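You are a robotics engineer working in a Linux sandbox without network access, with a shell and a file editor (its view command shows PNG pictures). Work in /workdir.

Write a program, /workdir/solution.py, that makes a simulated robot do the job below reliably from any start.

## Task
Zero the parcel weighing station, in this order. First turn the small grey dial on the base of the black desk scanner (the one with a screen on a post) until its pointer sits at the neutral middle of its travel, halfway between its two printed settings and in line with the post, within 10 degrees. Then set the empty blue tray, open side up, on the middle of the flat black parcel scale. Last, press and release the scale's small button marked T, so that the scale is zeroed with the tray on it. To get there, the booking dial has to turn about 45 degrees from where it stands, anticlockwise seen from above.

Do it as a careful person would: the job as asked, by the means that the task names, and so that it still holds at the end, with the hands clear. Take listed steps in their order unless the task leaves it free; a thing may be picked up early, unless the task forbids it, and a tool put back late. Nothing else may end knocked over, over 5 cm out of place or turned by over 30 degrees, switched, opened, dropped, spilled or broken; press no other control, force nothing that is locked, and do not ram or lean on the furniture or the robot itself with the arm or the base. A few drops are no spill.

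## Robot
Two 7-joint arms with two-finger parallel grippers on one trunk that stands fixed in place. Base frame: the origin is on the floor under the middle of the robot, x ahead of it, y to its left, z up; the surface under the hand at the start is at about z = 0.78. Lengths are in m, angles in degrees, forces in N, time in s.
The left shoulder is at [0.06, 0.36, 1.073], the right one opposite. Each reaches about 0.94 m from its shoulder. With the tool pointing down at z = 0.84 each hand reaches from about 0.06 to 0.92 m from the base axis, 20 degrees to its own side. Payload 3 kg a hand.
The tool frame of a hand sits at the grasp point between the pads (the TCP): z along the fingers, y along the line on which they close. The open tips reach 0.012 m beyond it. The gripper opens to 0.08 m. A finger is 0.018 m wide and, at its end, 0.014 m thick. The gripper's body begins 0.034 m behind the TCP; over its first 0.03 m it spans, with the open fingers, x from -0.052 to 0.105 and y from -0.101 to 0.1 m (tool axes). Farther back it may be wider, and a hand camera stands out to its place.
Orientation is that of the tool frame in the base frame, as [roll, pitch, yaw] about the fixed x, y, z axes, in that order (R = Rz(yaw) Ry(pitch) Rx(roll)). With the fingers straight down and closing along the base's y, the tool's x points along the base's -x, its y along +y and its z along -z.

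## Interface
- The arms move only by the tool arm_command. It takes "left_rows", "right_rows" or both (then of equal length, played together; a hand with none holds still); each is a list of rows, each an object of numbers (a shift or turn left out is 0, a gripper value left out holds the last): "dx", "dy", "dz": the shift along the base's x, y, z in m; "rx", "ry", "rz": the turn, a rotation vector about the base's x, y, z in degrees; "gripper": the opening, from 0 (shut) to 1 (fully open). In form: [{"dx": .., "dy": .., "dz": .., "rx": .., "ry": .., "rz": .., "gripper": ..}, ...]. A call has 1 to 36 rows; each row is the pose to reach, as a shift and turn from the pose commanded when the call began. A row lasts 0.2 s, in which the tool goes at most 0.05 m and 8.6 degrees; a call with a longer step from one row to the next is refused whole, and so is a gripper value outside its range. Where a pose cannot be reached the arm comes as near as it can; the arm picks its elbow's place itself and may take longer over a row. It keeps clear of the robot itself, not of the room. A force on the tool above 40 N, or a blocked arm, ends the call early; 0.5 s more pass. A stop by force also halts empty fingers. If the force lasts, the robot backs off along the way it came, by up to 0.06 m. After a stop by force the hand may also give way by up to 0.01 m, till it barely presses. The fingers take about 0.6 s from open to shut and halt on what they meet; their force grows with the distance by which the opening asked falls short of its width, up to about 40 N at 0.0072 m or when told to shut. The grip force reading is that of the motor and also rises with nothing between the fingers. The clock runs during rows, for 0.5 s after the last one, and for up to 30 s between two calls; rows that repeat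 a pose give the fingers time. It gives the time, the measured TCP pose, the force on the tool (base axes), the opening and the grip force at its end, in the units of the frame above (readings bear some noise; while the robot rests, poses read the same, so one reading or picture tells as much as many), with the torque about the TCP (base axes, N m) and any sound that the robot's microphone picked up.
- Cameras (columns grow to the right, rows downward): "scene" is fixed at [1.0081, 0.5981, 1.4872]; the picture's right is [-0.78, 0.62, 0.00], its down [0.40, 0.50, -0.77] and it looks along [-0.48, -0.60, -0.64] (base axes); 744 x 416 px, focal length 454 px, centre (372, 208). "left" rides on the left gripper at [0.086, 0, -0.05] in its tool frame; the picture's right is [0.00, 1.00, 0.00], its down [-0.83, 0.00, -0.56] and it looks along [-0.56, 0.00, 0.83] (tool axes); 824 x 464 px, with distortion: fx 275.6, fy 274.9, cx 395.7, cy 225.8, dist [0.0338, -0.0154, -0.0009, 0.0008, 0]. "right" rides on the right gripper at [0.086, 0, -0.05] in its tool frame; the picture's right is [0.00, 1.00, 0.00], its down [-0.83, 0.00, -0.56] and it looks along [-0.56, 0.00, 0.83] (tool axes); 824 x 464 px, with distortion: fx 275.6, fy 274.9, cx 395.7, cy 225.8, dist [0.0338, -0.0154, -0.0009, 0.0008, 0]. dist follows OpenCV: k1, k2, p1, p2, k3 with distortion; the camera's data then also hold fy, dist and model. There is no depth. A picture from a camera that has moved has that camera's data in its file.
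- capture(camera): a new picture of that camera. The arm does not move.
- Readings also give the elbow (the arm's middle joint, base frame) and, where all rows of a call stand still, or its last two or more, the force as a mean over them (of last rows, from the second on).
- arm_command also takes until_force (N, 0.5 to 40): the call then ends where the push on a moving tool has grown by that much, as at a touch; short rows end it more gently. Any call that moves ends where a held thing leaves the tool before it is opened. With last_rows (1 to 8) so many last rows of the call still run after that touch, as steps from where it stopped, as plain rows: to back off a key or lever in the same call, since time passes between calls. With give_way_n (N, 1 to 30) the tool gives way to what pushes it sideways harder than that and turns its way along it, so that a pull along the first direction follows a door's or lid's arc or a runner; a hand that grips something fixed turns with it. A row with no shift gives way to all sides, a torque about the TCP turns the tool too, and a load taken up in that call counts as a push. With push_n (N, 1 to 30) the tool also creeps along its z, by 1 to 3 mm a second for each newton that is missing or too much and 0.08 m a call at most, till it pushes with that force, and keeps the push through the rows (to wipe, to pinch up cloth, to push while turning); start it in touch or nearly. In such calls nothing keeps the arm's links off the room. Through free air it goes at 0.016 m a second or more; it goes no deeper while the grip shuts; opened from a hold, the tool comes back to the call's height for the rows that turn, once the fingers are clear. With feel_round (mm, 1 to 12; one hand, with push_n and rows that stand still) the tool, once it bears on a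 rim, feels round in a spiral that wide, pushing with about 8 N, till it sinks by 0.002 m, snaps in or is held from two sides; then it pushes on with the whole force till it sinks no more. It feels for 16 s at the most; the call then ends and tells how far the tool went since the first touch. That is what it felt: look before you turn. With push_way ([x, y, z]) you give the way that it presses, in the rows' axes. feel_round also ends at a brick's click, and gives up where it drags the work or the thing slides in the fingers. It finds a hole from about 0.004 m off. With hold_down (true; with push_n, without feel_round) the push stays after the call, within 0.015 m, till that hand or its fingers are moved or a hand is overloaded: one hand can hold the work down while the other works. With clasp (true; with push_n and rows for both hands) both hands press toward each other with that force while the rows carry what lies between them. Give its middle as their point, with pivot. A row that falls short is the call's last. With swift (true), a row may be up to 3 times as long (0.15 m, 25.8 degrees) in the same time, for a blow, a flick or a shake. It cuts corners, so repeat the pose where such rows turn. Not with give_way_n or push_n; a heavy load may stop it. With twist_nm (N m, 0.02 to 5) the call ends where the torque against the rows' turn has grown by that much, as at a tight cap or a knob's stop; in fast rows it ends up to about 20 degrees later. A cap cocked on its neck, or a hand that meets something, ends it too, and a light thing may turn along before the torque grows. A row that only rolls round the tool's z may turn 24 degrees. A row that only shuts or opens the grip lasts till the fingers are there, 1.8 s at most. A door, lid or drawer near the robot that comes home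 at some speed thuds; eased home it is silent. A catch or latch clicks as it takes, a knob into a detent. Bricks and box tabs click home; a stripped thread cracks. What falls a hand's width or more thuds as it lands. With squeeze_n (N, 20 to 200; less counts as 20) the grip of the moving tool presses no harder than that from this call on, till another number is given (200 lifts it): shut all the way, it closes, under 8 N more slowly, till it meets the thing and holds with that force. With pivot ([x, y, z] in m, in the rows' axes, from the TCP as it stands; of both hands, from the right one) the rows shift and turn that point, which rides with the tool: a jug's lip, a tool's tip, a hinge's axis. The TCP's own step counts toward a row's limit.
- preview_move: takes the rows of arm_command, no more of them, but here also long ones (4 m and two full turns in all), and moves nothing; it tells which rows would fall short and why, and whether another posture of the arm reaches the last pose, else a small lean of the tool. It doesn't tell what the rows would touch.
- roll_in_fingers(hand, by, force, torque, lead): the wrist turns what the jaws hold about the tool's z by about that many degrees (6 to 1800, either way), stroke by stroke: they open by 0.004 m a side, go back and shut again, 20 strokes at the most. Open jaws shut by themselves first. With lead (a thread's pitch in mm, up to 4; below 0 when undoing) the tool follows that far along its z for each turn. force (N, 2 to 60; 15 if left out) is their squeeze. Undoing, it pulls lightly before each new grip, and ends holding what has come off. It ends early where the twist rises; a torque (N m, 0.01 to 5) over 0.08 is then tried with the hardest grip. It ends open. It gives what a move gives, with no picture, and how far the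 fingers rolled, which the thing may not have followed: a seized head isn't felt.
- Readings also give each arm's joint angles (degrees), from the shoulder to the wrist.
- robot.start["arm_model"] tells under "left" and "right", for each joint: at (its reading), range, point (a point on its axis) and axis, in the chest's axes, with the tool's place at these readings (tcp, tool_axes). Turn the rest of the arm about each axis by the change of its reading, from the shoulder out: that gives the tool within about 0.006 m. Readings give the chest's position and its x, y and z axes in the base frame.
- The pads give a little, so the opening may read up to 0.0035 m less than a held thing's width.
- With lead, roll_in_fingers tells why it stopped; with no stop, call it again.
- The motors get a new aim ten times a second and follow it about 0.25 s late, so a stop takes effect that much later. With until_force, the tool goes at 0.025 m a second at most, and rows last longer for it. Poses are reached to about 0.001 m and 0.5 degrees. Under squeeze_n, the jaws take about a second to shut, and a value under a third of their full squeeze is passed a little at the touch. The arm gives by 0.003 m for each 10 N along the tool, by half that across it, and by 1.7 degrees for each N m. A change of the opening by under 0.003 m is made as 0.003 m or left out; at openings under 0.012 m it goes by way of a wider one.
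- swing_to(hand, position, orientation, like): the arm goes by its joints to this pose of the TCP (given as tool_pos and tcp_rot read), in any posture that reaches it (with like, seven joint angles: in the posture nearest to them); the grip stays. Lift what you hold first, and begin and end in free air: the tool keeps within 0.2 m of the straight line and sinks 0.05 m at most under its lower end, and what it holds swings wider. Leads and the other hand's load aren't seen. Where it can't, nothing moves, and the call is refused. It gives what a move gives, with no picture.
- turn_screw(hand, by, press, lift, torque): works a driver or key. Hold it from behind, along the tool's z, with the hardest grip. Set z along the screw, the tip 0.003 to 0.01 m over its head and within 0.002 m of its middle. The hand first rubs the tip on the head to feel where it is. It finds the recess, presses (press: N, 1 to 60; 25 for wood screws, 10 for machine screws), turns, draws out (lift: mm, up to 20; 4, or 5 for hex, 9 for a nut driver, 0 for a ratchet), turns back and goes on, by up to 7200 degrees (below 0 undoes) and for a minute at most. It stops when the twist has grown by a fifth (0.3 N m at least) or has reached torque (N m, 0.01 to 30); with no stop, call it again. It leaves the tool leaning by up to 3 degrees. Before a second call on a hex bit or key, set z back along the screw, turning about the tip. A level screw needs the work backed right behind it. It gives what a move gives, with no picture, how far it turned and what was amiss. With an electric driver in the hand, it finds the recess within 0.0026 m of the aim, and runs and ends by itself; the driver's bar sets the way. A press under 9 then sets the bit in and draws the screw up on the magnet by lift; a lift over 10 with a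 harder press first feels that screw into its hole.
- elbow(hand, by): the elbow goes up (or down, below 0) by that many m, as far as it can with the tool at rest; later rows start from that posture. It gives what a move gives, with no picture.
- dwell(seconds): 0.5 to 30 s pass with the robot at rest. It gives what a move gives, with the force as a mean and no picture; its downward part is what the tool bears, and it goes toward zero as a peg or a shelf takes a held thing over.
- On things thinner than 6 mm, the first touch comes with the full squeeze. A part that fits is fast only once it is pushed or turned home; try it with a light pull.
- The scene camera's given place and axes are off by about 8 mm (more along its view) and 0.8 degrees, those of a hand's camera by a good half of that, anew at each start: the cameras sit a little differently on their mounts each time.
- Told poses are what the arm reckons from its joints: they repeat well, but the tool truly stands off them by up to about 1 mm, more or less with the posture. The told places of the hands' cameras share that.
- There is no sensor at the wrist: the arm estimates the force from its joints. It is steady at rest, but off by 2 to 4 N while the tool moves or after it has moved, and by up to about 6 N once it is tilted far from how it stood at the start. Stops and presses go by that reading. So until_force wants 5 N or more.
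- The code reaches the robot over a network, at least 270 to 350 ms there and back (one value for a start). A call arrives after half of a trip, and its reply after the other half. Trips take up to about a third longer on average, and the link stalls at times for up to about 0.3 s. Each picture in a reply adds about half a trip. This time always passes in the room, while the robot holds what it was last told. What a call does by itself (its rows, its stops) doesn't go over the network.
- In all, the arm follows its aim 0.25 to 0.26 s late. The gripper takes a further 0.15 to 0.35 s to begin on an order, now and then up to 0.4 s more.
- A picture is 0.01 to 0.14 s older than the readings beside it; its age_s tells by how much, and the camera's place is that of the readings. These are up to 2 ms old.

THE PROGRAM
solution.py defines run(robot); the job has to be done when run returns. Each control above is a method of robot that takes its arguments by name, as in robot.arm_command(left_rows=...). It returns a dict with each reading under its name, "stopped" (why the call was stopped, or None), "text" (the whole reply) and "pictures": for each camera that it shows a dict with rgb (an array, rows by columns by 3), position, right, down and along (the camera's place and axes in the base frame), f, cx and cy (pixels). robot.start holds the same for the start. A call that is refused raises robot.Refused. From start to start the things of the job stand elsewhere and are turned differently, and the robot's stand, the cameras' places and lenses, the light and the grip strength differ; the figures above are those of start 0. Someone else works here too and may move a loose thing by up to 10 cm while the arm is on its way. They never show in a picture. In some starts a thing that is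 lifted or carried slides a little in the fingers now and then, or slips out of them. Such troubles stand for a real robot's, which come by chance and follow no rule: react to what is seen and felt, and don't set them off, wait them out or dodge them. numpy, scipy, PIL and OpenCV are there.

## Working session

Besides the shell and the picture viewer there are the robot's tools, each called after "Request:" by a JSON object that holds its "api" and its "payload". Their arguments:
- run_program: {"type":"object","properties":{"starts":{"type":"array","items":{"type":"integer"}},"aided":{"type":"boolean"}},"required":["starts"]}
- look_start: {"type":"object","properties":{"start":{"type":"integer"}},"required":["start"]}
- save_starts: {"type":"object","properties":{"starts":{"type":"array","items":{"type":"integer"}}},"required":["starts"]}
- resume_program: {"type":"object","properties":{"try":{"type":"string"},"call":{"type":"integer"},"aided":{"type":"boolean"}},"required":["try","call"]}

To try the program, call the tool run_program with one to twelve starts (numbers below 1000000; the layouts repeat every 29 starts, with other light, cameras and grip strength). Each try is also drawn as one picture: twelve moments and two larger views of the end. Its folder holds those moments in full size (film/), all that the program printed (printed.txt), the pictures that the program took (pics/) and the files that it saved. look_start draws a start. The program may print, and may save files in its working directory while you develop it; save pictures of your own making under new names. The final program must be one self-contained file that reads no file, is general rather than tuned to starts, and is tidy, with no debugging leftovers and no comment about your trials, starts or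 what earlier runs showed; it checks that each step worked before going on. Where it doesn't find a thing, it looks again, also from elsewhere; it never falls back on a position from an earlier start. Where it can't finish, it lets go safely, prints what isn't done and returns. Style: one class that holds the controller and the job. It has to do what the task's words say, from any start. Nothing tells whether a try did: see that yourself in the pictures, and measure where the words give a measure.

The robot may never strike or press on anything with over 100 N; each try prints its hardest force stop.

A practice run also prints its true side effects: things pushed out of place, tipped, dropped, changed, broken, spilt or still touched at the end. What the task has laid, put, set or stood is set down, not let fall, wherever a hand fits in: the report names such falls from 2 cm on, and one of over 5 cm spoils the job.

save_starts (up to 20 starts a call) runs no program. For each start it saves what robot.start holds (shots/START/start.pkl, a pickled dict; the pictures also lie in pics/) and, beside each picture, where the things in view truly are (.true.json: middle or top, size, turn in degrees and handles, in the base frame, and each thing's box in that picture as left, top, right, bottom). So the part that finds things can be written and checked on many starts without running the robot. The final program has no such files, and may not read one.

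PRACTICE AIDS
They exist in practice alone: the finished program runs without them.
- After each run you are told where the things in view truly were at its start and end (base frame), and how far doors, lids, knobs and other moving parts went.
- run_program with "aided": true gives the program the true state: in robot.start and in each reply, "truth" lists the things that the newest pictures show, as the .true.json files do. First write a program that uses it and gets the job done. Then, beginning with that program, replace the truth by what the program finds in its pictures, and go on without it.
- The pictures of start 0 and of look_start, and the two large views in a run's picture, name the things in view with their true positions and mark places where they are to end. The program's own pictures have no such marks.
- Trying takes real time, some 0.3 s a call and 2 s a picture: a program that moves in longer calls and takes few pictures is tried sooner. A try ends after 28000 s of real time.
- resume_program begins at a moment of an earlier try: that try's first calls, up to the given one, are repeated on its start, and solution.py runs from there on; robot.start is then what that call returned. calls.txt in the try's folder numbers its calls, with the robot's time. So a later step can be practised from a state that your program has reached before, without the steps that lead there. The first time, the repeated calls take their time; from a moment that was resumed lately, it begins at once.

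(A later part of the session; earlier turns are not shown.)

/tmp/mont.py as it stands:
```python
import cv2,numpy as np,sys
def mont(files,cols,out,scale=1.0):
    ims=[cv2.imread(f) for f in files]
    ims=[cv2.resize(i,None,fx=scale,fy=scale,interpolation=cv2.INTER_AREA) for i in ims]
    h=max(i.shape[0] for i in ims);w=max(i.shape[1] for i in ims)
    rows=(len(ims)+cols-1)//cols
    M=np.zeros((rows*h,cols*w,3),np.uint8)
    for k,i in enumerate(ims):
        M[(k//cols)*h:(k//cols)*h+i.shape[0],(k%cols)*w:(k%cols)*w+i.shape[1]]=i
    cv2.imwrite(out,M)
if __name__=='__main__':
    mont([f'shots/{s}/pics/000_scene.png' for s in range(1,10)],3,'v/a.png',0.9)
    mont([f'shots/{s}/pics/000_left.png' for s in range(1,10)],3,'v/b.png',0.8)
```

View /workdir/v/a.png

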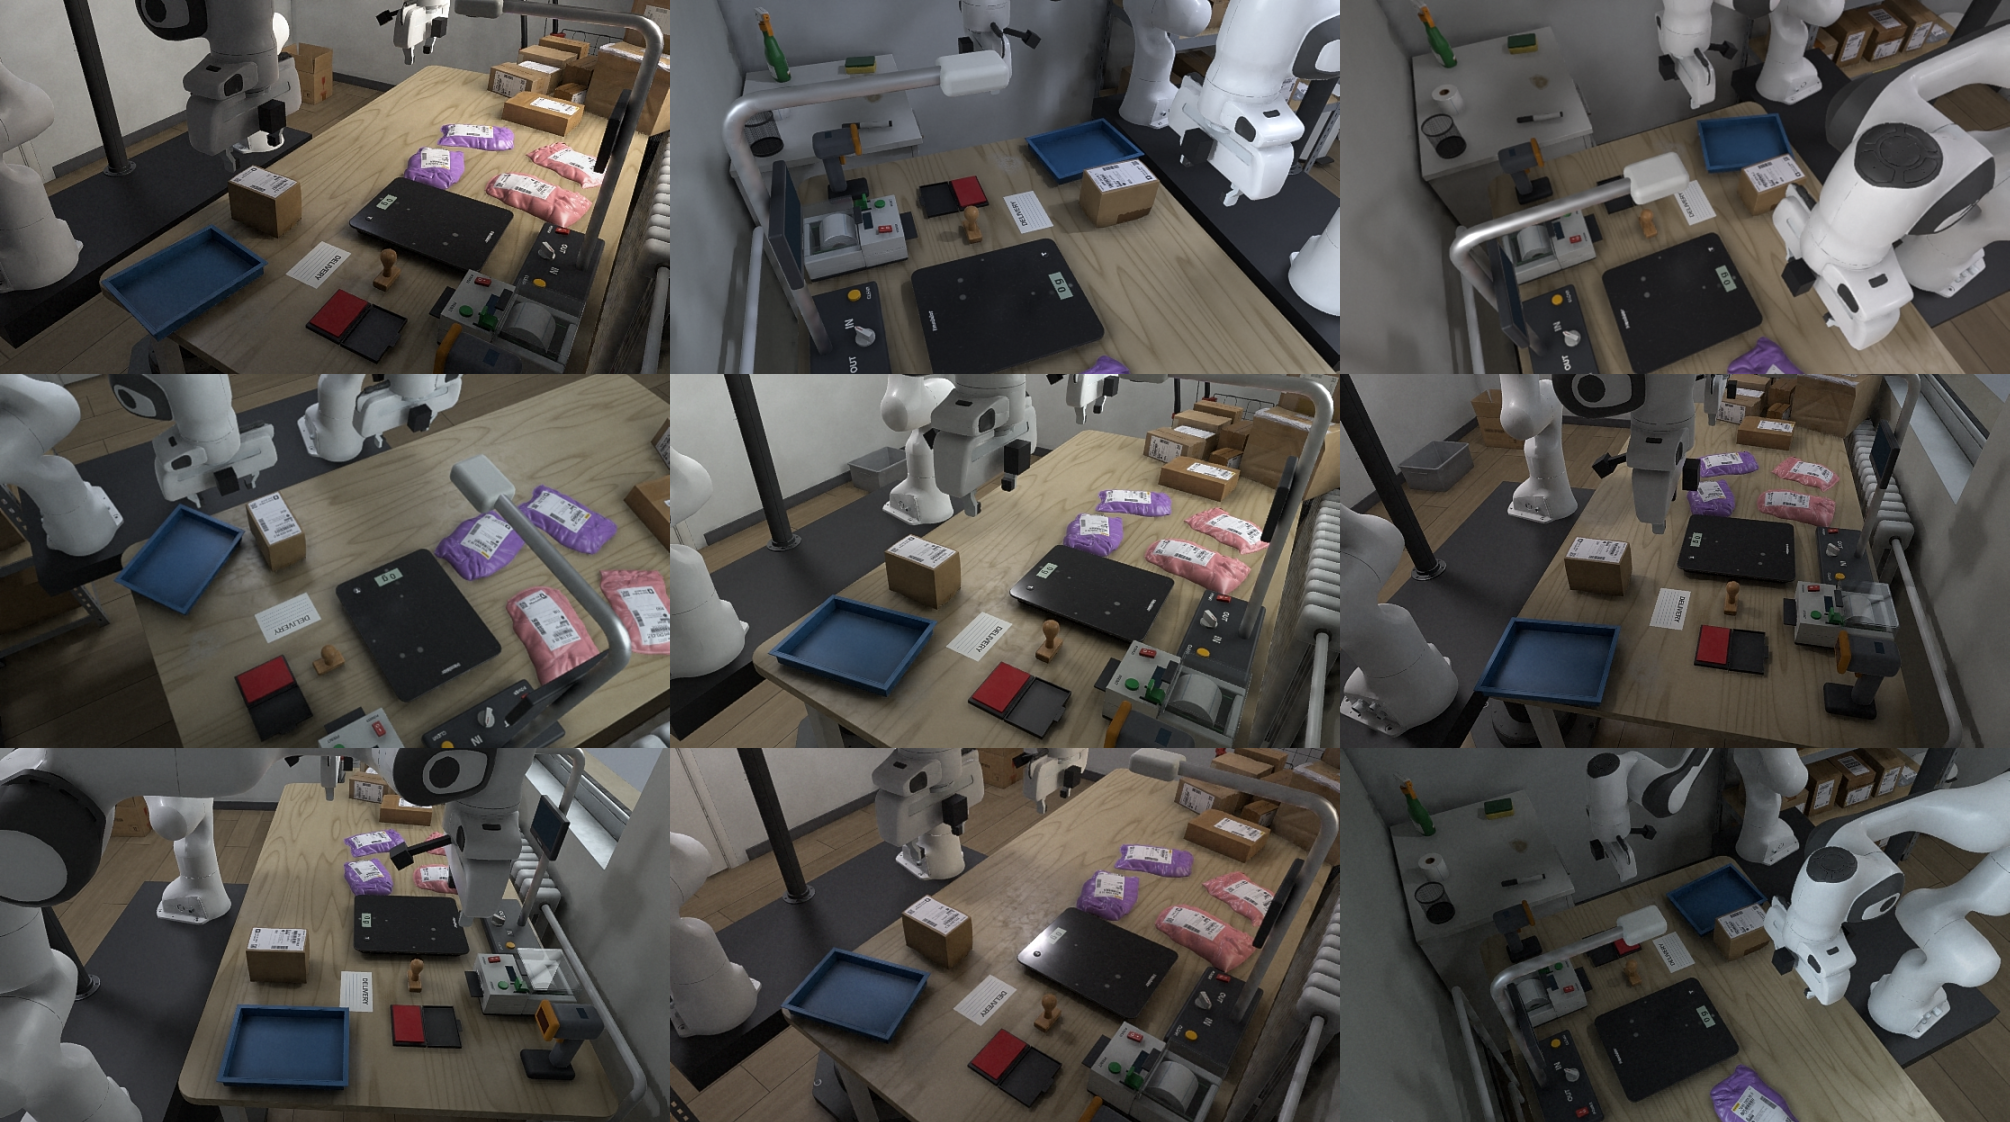

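View /workdir/v/b.png

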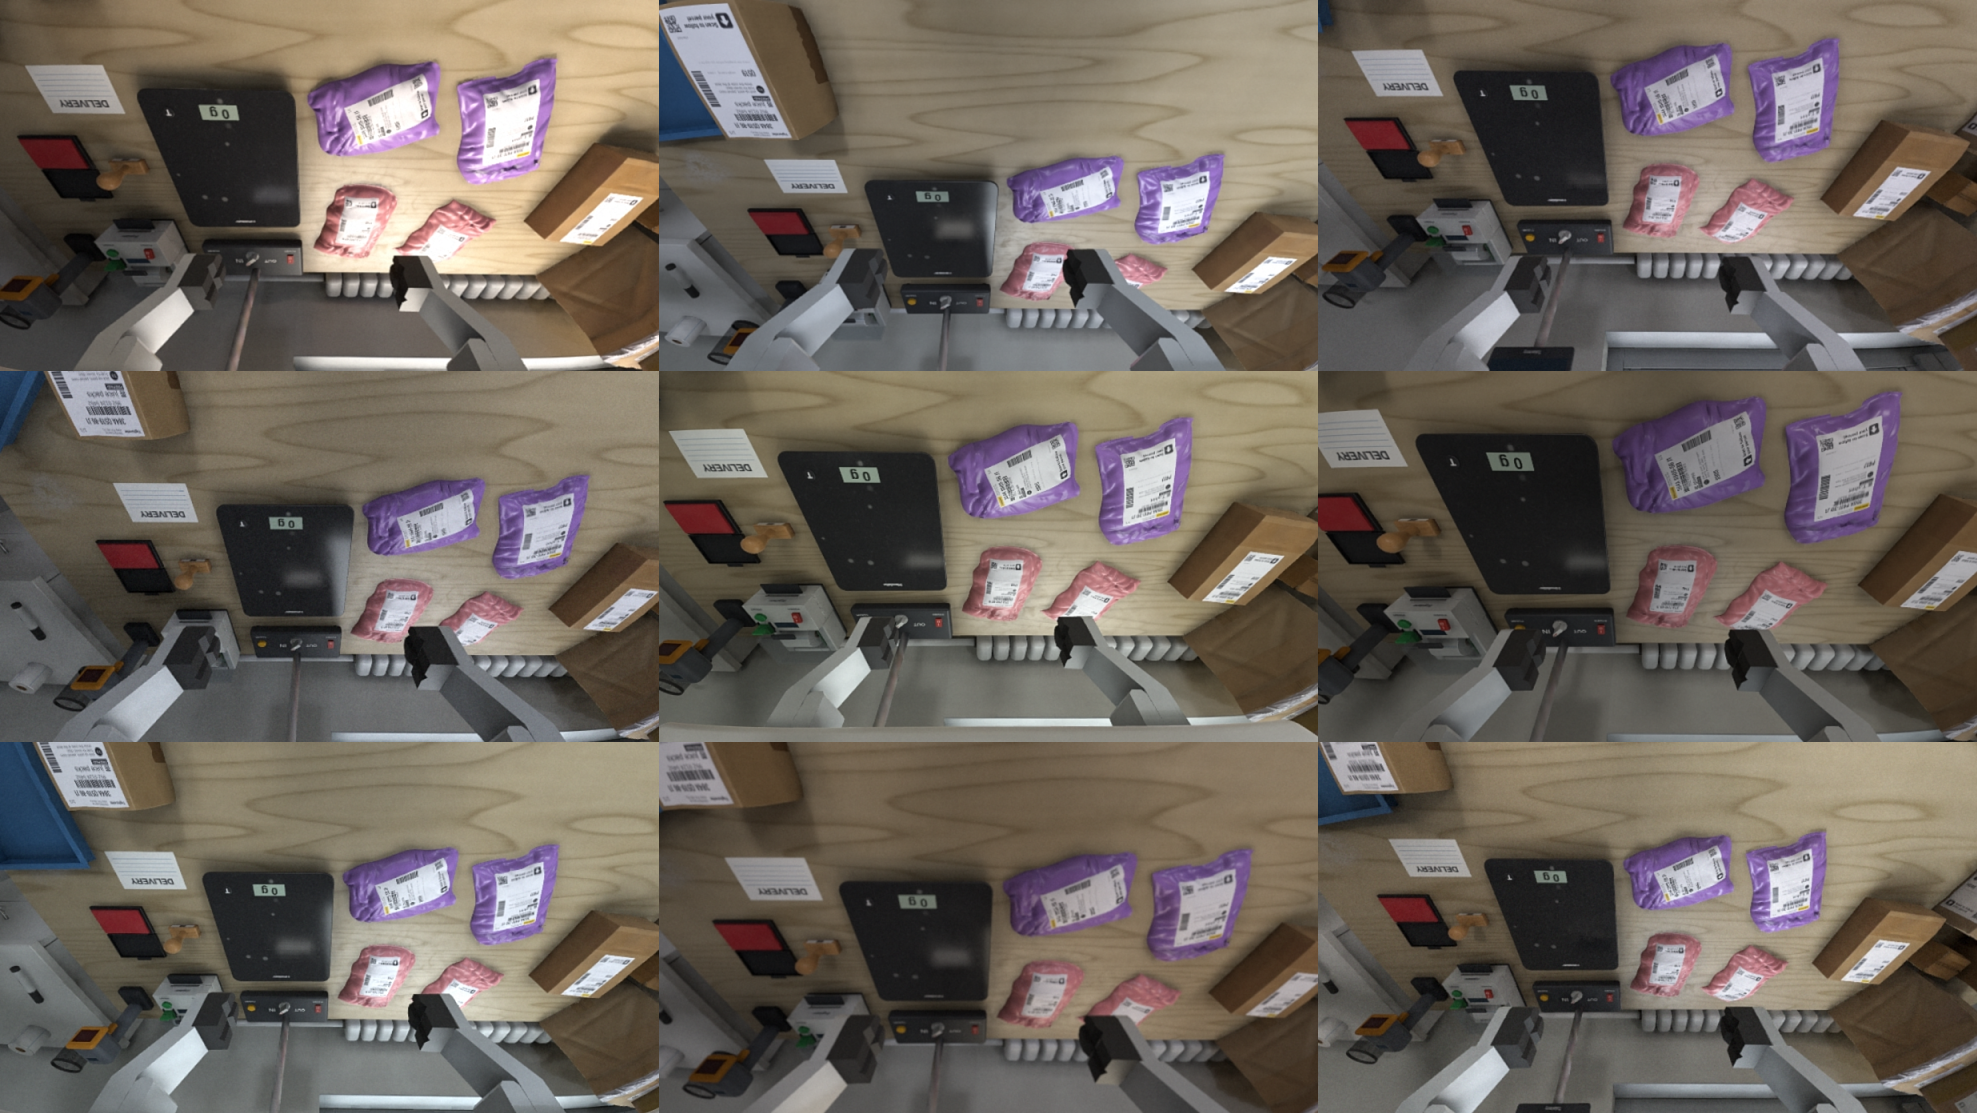

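```bash
cd /workdir; cat > /tmp/m2.py <<'E'
import sys; sys.path.insert(0,'/tmp')
from mont import mont
mont([f'shots/{s}/pics/000_scene.png' for s in [24,32,21,37,39,26,22,34,20]],3,'v/a.png',0.9)
mont([f'shots/{s}/pics/000_right.png' for s in range(1,10)],3,'v/b.png',0.8)
E
python3 /tmp/m2.py
```

```text
(no output)
```

View /workdir/v/a.png

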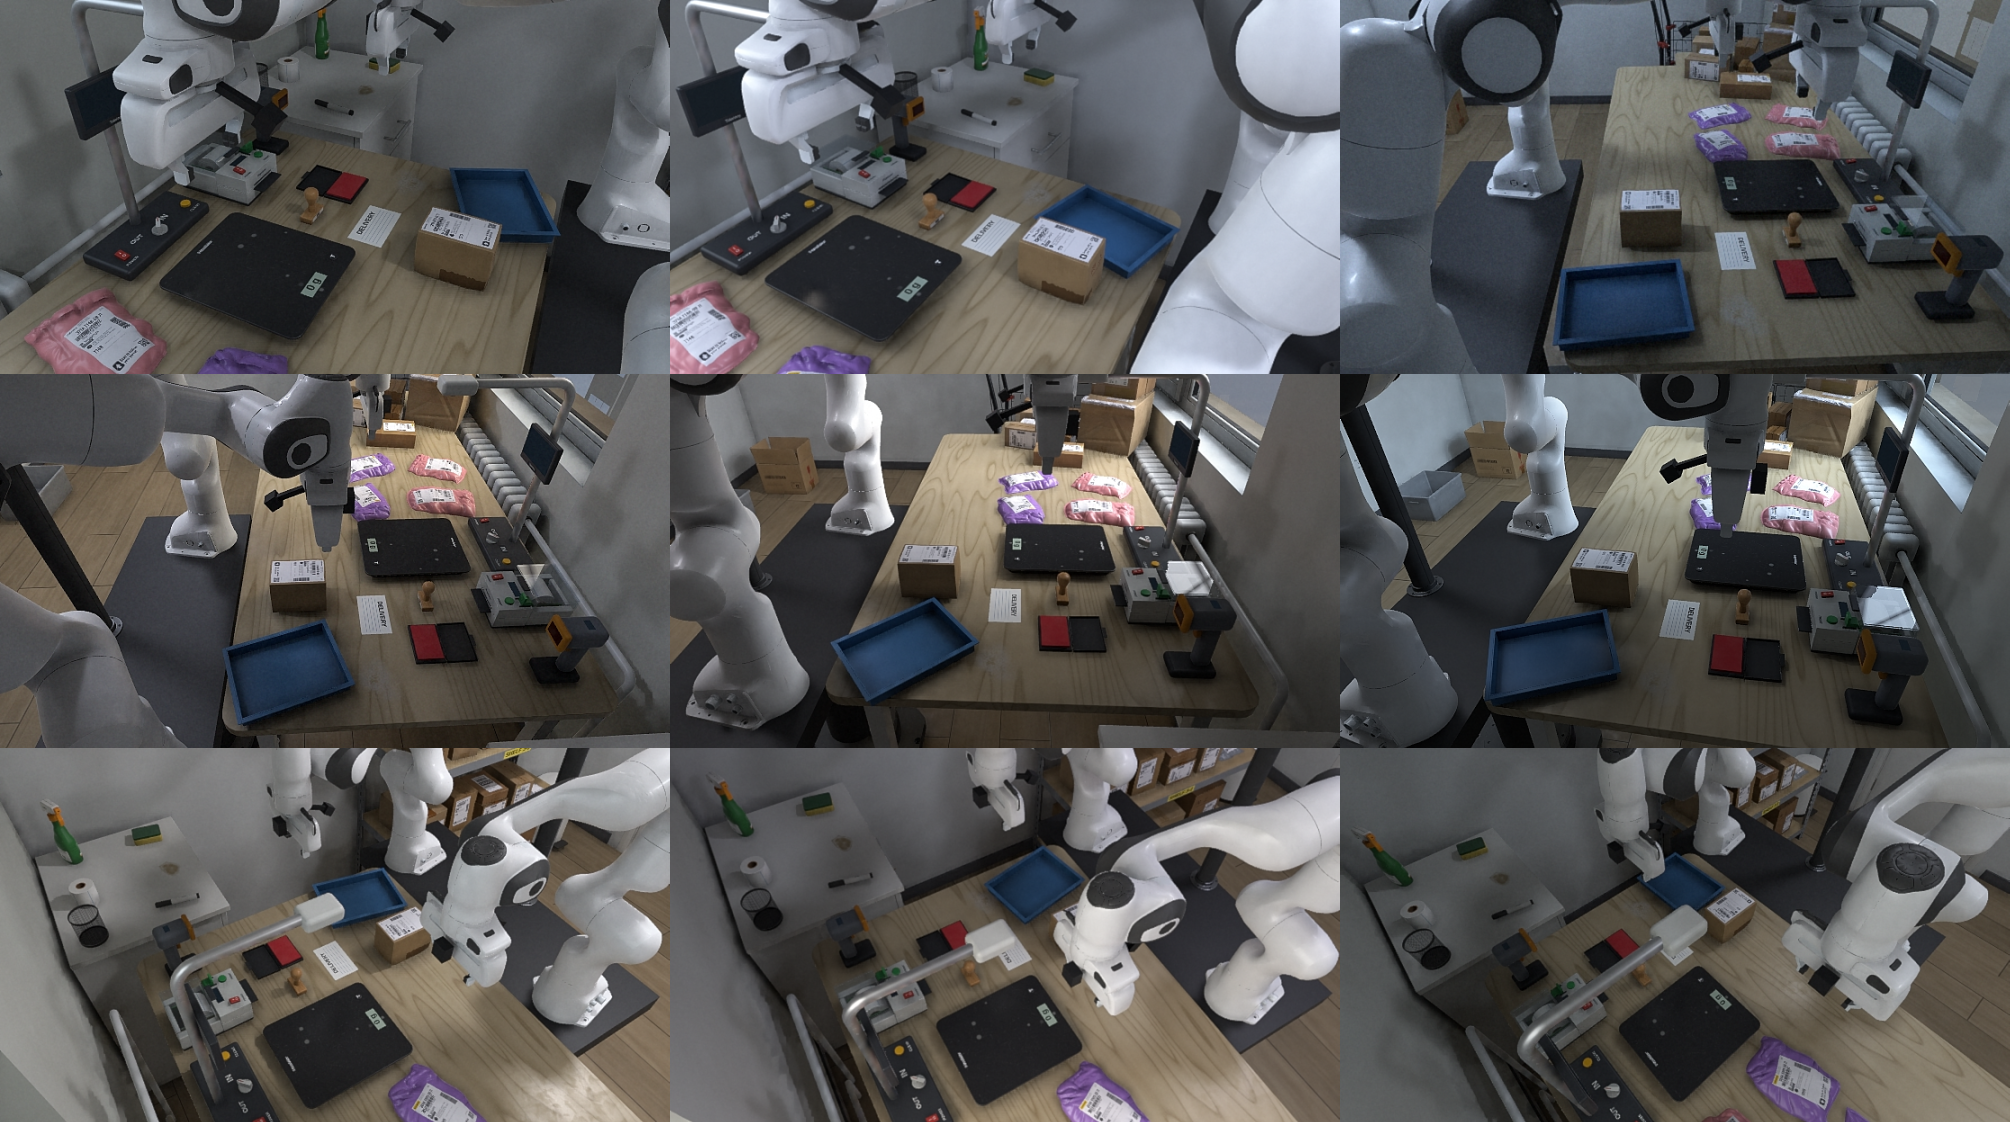

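View /workdir/v/b.png

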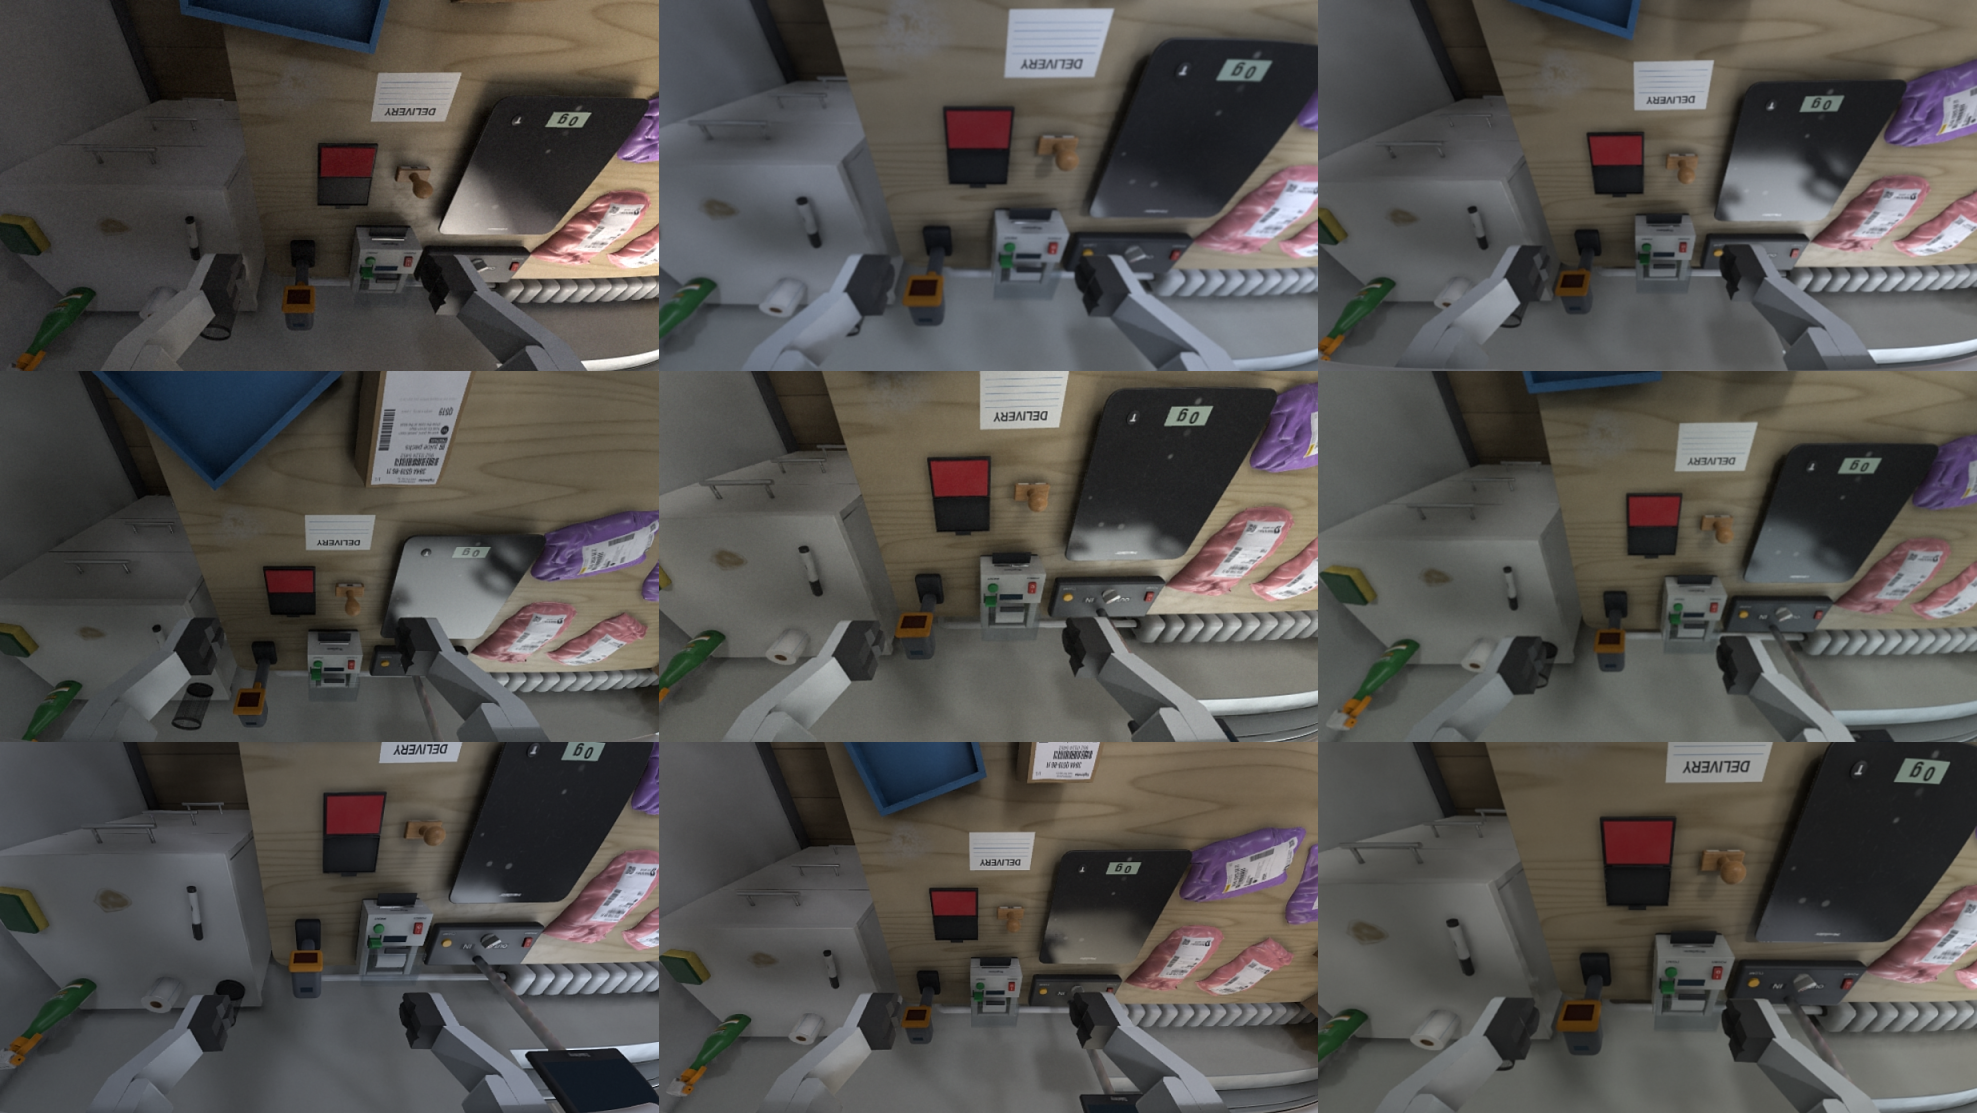

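```bash
cd /workdir; cat > /tmp/zoom.py <<'E'
import cv2,numpy as np,sys
def zoom(f,x0,y0,x1,y1,s,grid=20,gain=1.0):
    im=cv2.imread(f)[y0:y1,x0:x1]
    im=np.clip(im.astype(float)*gain,0,255).astype(np.uint8)
    im=cv2.resize(im,None,fx=s,fy=s,interpolation=cv2.INTER_CUBIC)
    if grid:
        for x in range((x0//grid+1)*grid,x1,grid):
            X=int((x-x0+0.5)*s); cv2.line(im,(X,0),(X,8),(0,255,255),1); cv2.putText(im,str(x),(X-12,20),0,0.35,(0,255,255),1)
        for y in range((y0//grid+1)*grid,y1,grid):
            Y=int((y-y0+0.5)*s); cv2.line(im,(0,Y),(8,Y),(0,255,255),1); cv2.putText(im,str(y),(10,Y+4),0,0.35,(0,255,255),1)
        for x in range((x0//grid+1)*grid,x1,grid):
            for y in range((y0//grid+1)*grid,y1,grid):
                cv2.circle(im,(int((x-x0+0.5)*s),int((y-y0+0.5)*s)),1,(0,255,255),-1)
    return im
def side(ims,out):
    h=max(i.shape[0] for i in ims)
    cv2.imwrite(out,np.hstack([np.pad(i,((0,h-i.shape[0]),(0,4),(0,0))) for i in ims]))
E
python3 - <<'E'
import sys; sys.path.insert(0,'/tmp')
from zoom import *
side([zoom('shots/37/pics/000_scene.png',460,0,680,260,4,gain=1.4),zoom('shots/24/pics/000_scene.png',30,0,260,320,4,gain=1.6)],'v/a.png')
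side([zoom('shots/2/pics/000_scene.png',40,30,400,416,2.6,gain=1.4),zoom('shots/8/pics/000_scene.png',480,0,744,380,2.6,gain=1.6)],'v/b.png')
E
```

```text
(no output)
```

View /workdir/v/a.png

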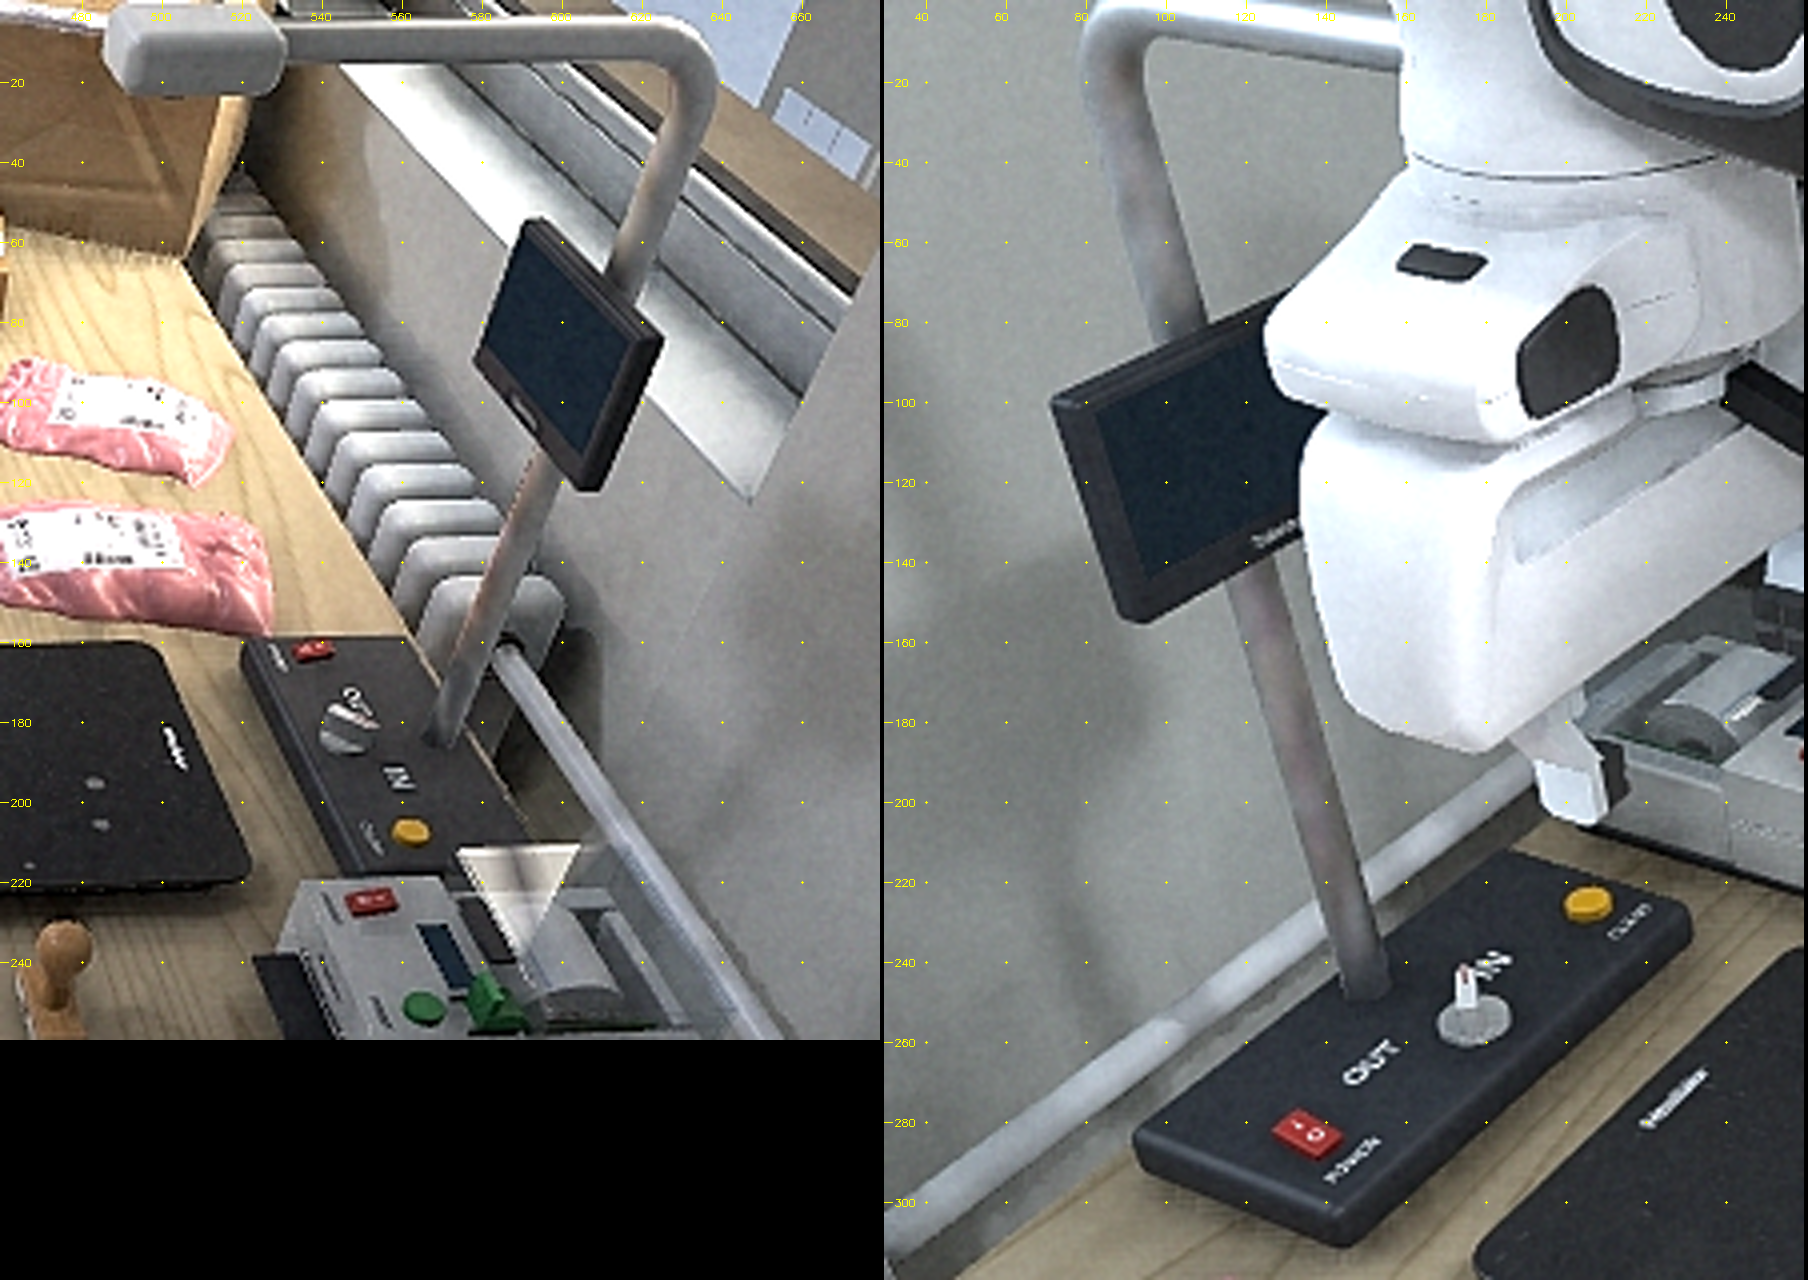

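View /workdir/v/b.png

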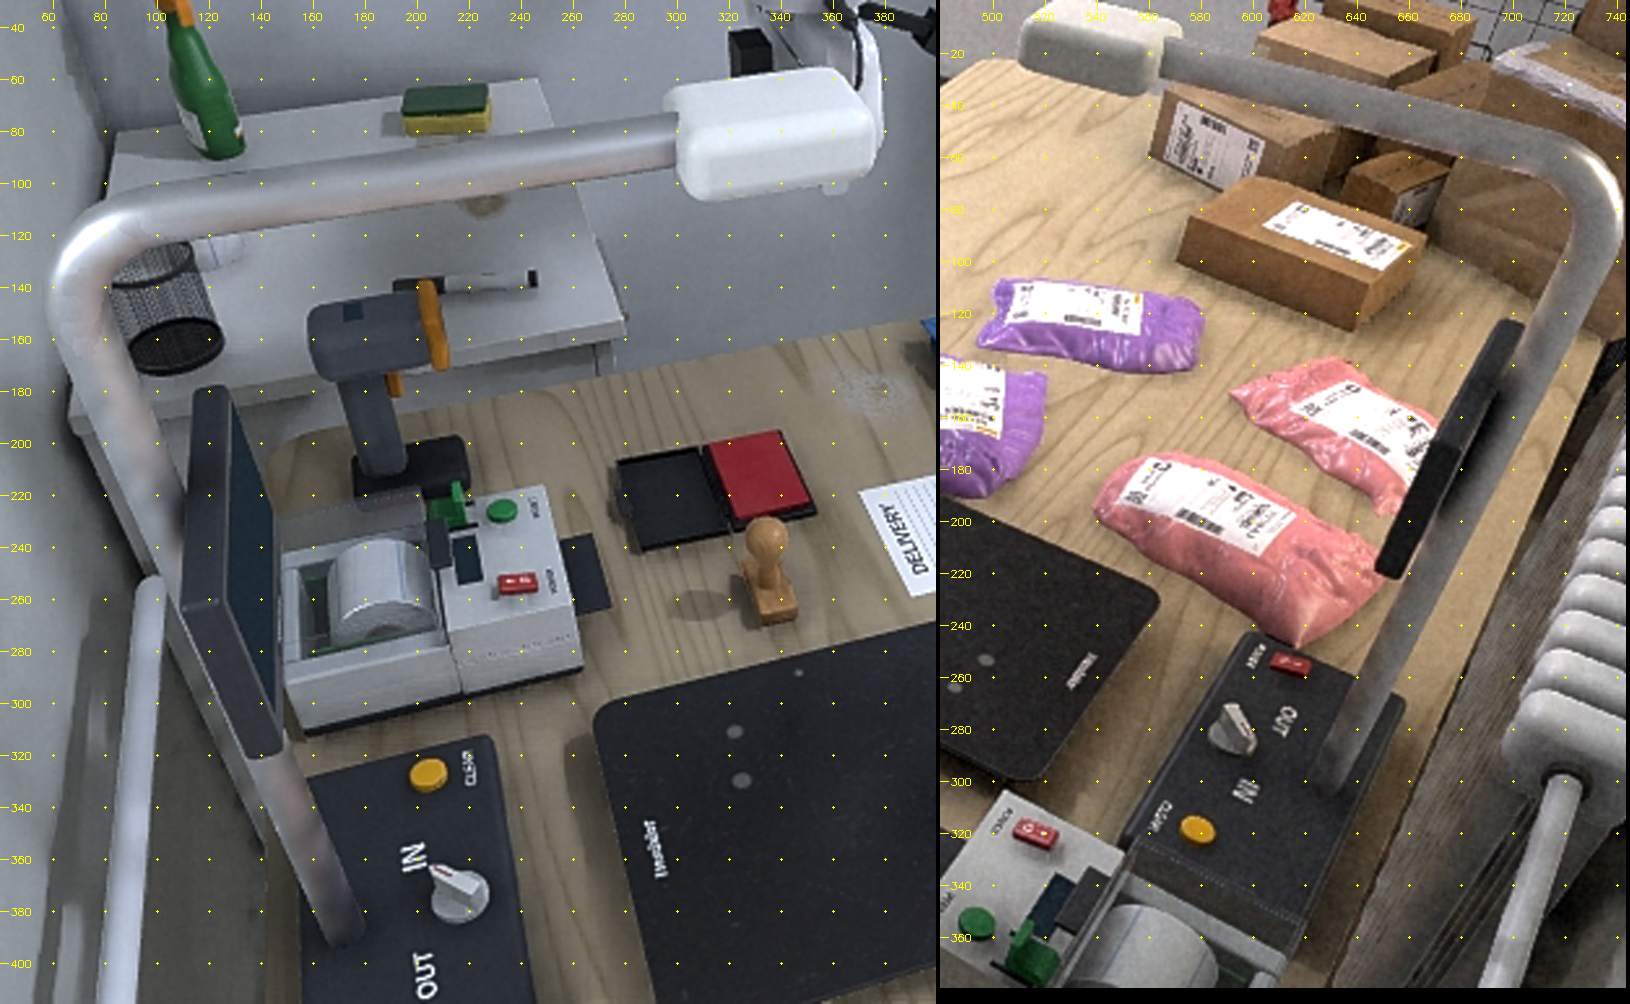

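```bash
cd /workdir; cat > /tmp/geo.py <<'E'
import pickle,json,numpy as np,cv2
def load(s): return pickle.load(open(f'/workdir/shots/{s}/start.pkl','rb'))
def truth(s):
    T={}
    for c in ['scene','left','right']:
        for t in json.load(open(f'/workdir/shots/{s}/pics/000_{c}.true.json'))['things']: T.setdefault(t['name'],t)
    return T
def KD(p):
    K=np.array([[p['f'],0,p['cx']],[0,p.get('fy',p['f']),p['cy']],[0,0,1.]]); D=np.array(p.get('dist',[0]*5),float); return K,D
def ray(p,u,v):
    K,D=KD(p); x,y=cv2.undistortPoints(np.array([[[u,v]]],float),K,D)[0,0]
    d=x*np.array(p['right'])+y*np.array(p['down'])+np.array(p['along']); return np.array(p['position']),d/np.linalg.norm(d)
def hit(p,u,v,ax,val):
    o,d=ray(p,u,v); return o+d*(val-o[ax])/d[ax]
def proj(p,P):
    K,D=KD(p); R=np.array([p['right'],p['down'],p['along']]); Q=(np.atleast_2d(P)-p['position'])@R.T
    return cv2.projectPoints(Q.reshape(-1,1,3),np.zeros(3),np.zeros(3),K,D)[0][:,0]
E
python3 - <<'E'
import sys; sys.path.insert(0,'/tmp')
from geo import *
np.set_printoptions(precision=3,suppress=True)
def show(s,pts):
    p=load(s)['pictures']['scene']; D=np.array(truth(s)['booking dial']['centre']); print(s,'dial proj',proj(p,D))
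    for n,(u,v,ax,val) in pts.items():
        print('  ',n,hit(p,u,v,ax,val+(D[ax] if ax<2 else 0))-[D[0],D[1],0])
show(37,{'postfoot':(570,185,1,0),'corner':(634,10,1,0),'head c':(508,12,1,0),'head l':(486,12,1,0),'head r':(531,12,1,0),'boom':(580,10,1,0),'screen bot mid':(592,108,1,0),'screen top mid':(606,70,1,0),'dial':(546,182,2,0.812),'yel':(562,207,2,0.81),'red':(538,162,2,.81)})
show(2,{'postfoot':(171,388,1,0),'corner':(72,125,1,0),'head c':(337,80,1,0),'head r':(376,78,1,0),'boom':(200,97,1,0),'screen top':(120,215,1,0),'dial':(217,374,2,.812)})
show(8,{'postfoot':(629,302,1,0),'corner':(735,68,1,0),'head c':(540,15,1,0),'boom':(620,33,1,0),'dial':(593,280,2,.812)})
show(24,{'postfoot':(150,245,1,0),'corner':(86,5,1,0),'screen bot mid':(122,139,1,0),'dial':(177,254,2,.812),'s tl':(72,99,0,0.04),'s bl':(90,154,0,0.04),'b1':(93,283,2,.805),'b2':(145,303,2,.805),'b3':(231,227,2,.805),'b4':(186,212,2,.805)})
E
```

```text
37 dial proj [[549.474 179.398]]
   postfoot [ 0.064 -0.     0.797]
   corner [ 0.052 -0.     1.262]
   head c [-0.207 -0.     1.263]
   head l [-0.252 -0.     1.264]
   head r [-0.16  -0.     1.262]
   boom [-0.06  -0.     1.264]
   screen bot mid [ 0.043 -0.     1.037]
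   screen top mid [ 0.042 -0.     1.133]
   dial [-0.008 -0.002  0.812]
   yel [ 0.001 -0.1    0.81 ]
   red [0.   0.09 0.81]
2 dial proj [[217.122 375.533]]
   postfoot [ 0.067 -0.     0.821]
   corner [ 0.052 -0.     1.268]
   head c [-0.21  -0.     1.272]
   head r [-0.254 -0.     1.267]
   boom [-0.068 -0.     1.277]
   screen top [ 0.042 -0.     1.153]
   dial [ 0.001 -0.008  0.812]
8 dial proj [[594.143 284.029]]
   postfoot [ 0.065 -0.     0.815]
   corner [ 0.055 -0.     1.271]
   head c [-0.207 -0.     1.276]
   boom [-0.091 -0.     1.279]
   dial [-0.006  0.015  0.812]
24 dial proj [[166.984 252.394]]
   postfoot [0.039 0.    0.823]
   corner [0.031 0.    1.259]
   screen bot mid [0.035 0.    1.045]
   dial [-0.013 -0.01   0.812]
   s tl [0.04  0.061 1.139]
   s bl [0.04  0.061 1.047]
   b1 [0.074 0.109 0.805]
   b2 [-0.044  0.108  0.805]
   b3 [-0.046 -0.128  0.805]
   b4 [ 0.069 -0.132  0.805]
```

```bash
cd /workdir; python3 - <<'E'
import sys; sys.path.insert(0,'/tmp')
from geo import *; from zoom import *
np.set_printoptions(precision=3,suppress=True)
ims=[]
for s,h in [(26,'right'),(6,'right'),(7,'right')]:
    d=load(s); p=d['pictures']['scene']; t=np.array(d[h+'_tool_pos']); u,v=proj(p,t)[0]
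    x0=int(max(u-100,0)); y0=int(max(v-150,0)); S=3.5
    im=zoom(f'shots/{s}/pics/000_scene.png',x0,y0,int(u+70),int(v+30),S,grid=0,gain=1.8)
    for dx in np.arange(-0.12,0.081,0.02):
        for dz in np.arange(-0.02,0.161,0.02):
            q=proj(p,t+[dx,0,dz])[0]; c=(0,0,255) if abs(dx)<1e-6 or abs(dz)<1e-6 else (0,255,255)
            cv2.circle(im,(int((q[0]-x0+.5)*S),int((q[1]-y0+.5)*S)),2,c,-1)
    ims.append(im)
side(ims,'v/a.png')
E
```

```text
(no output)
```

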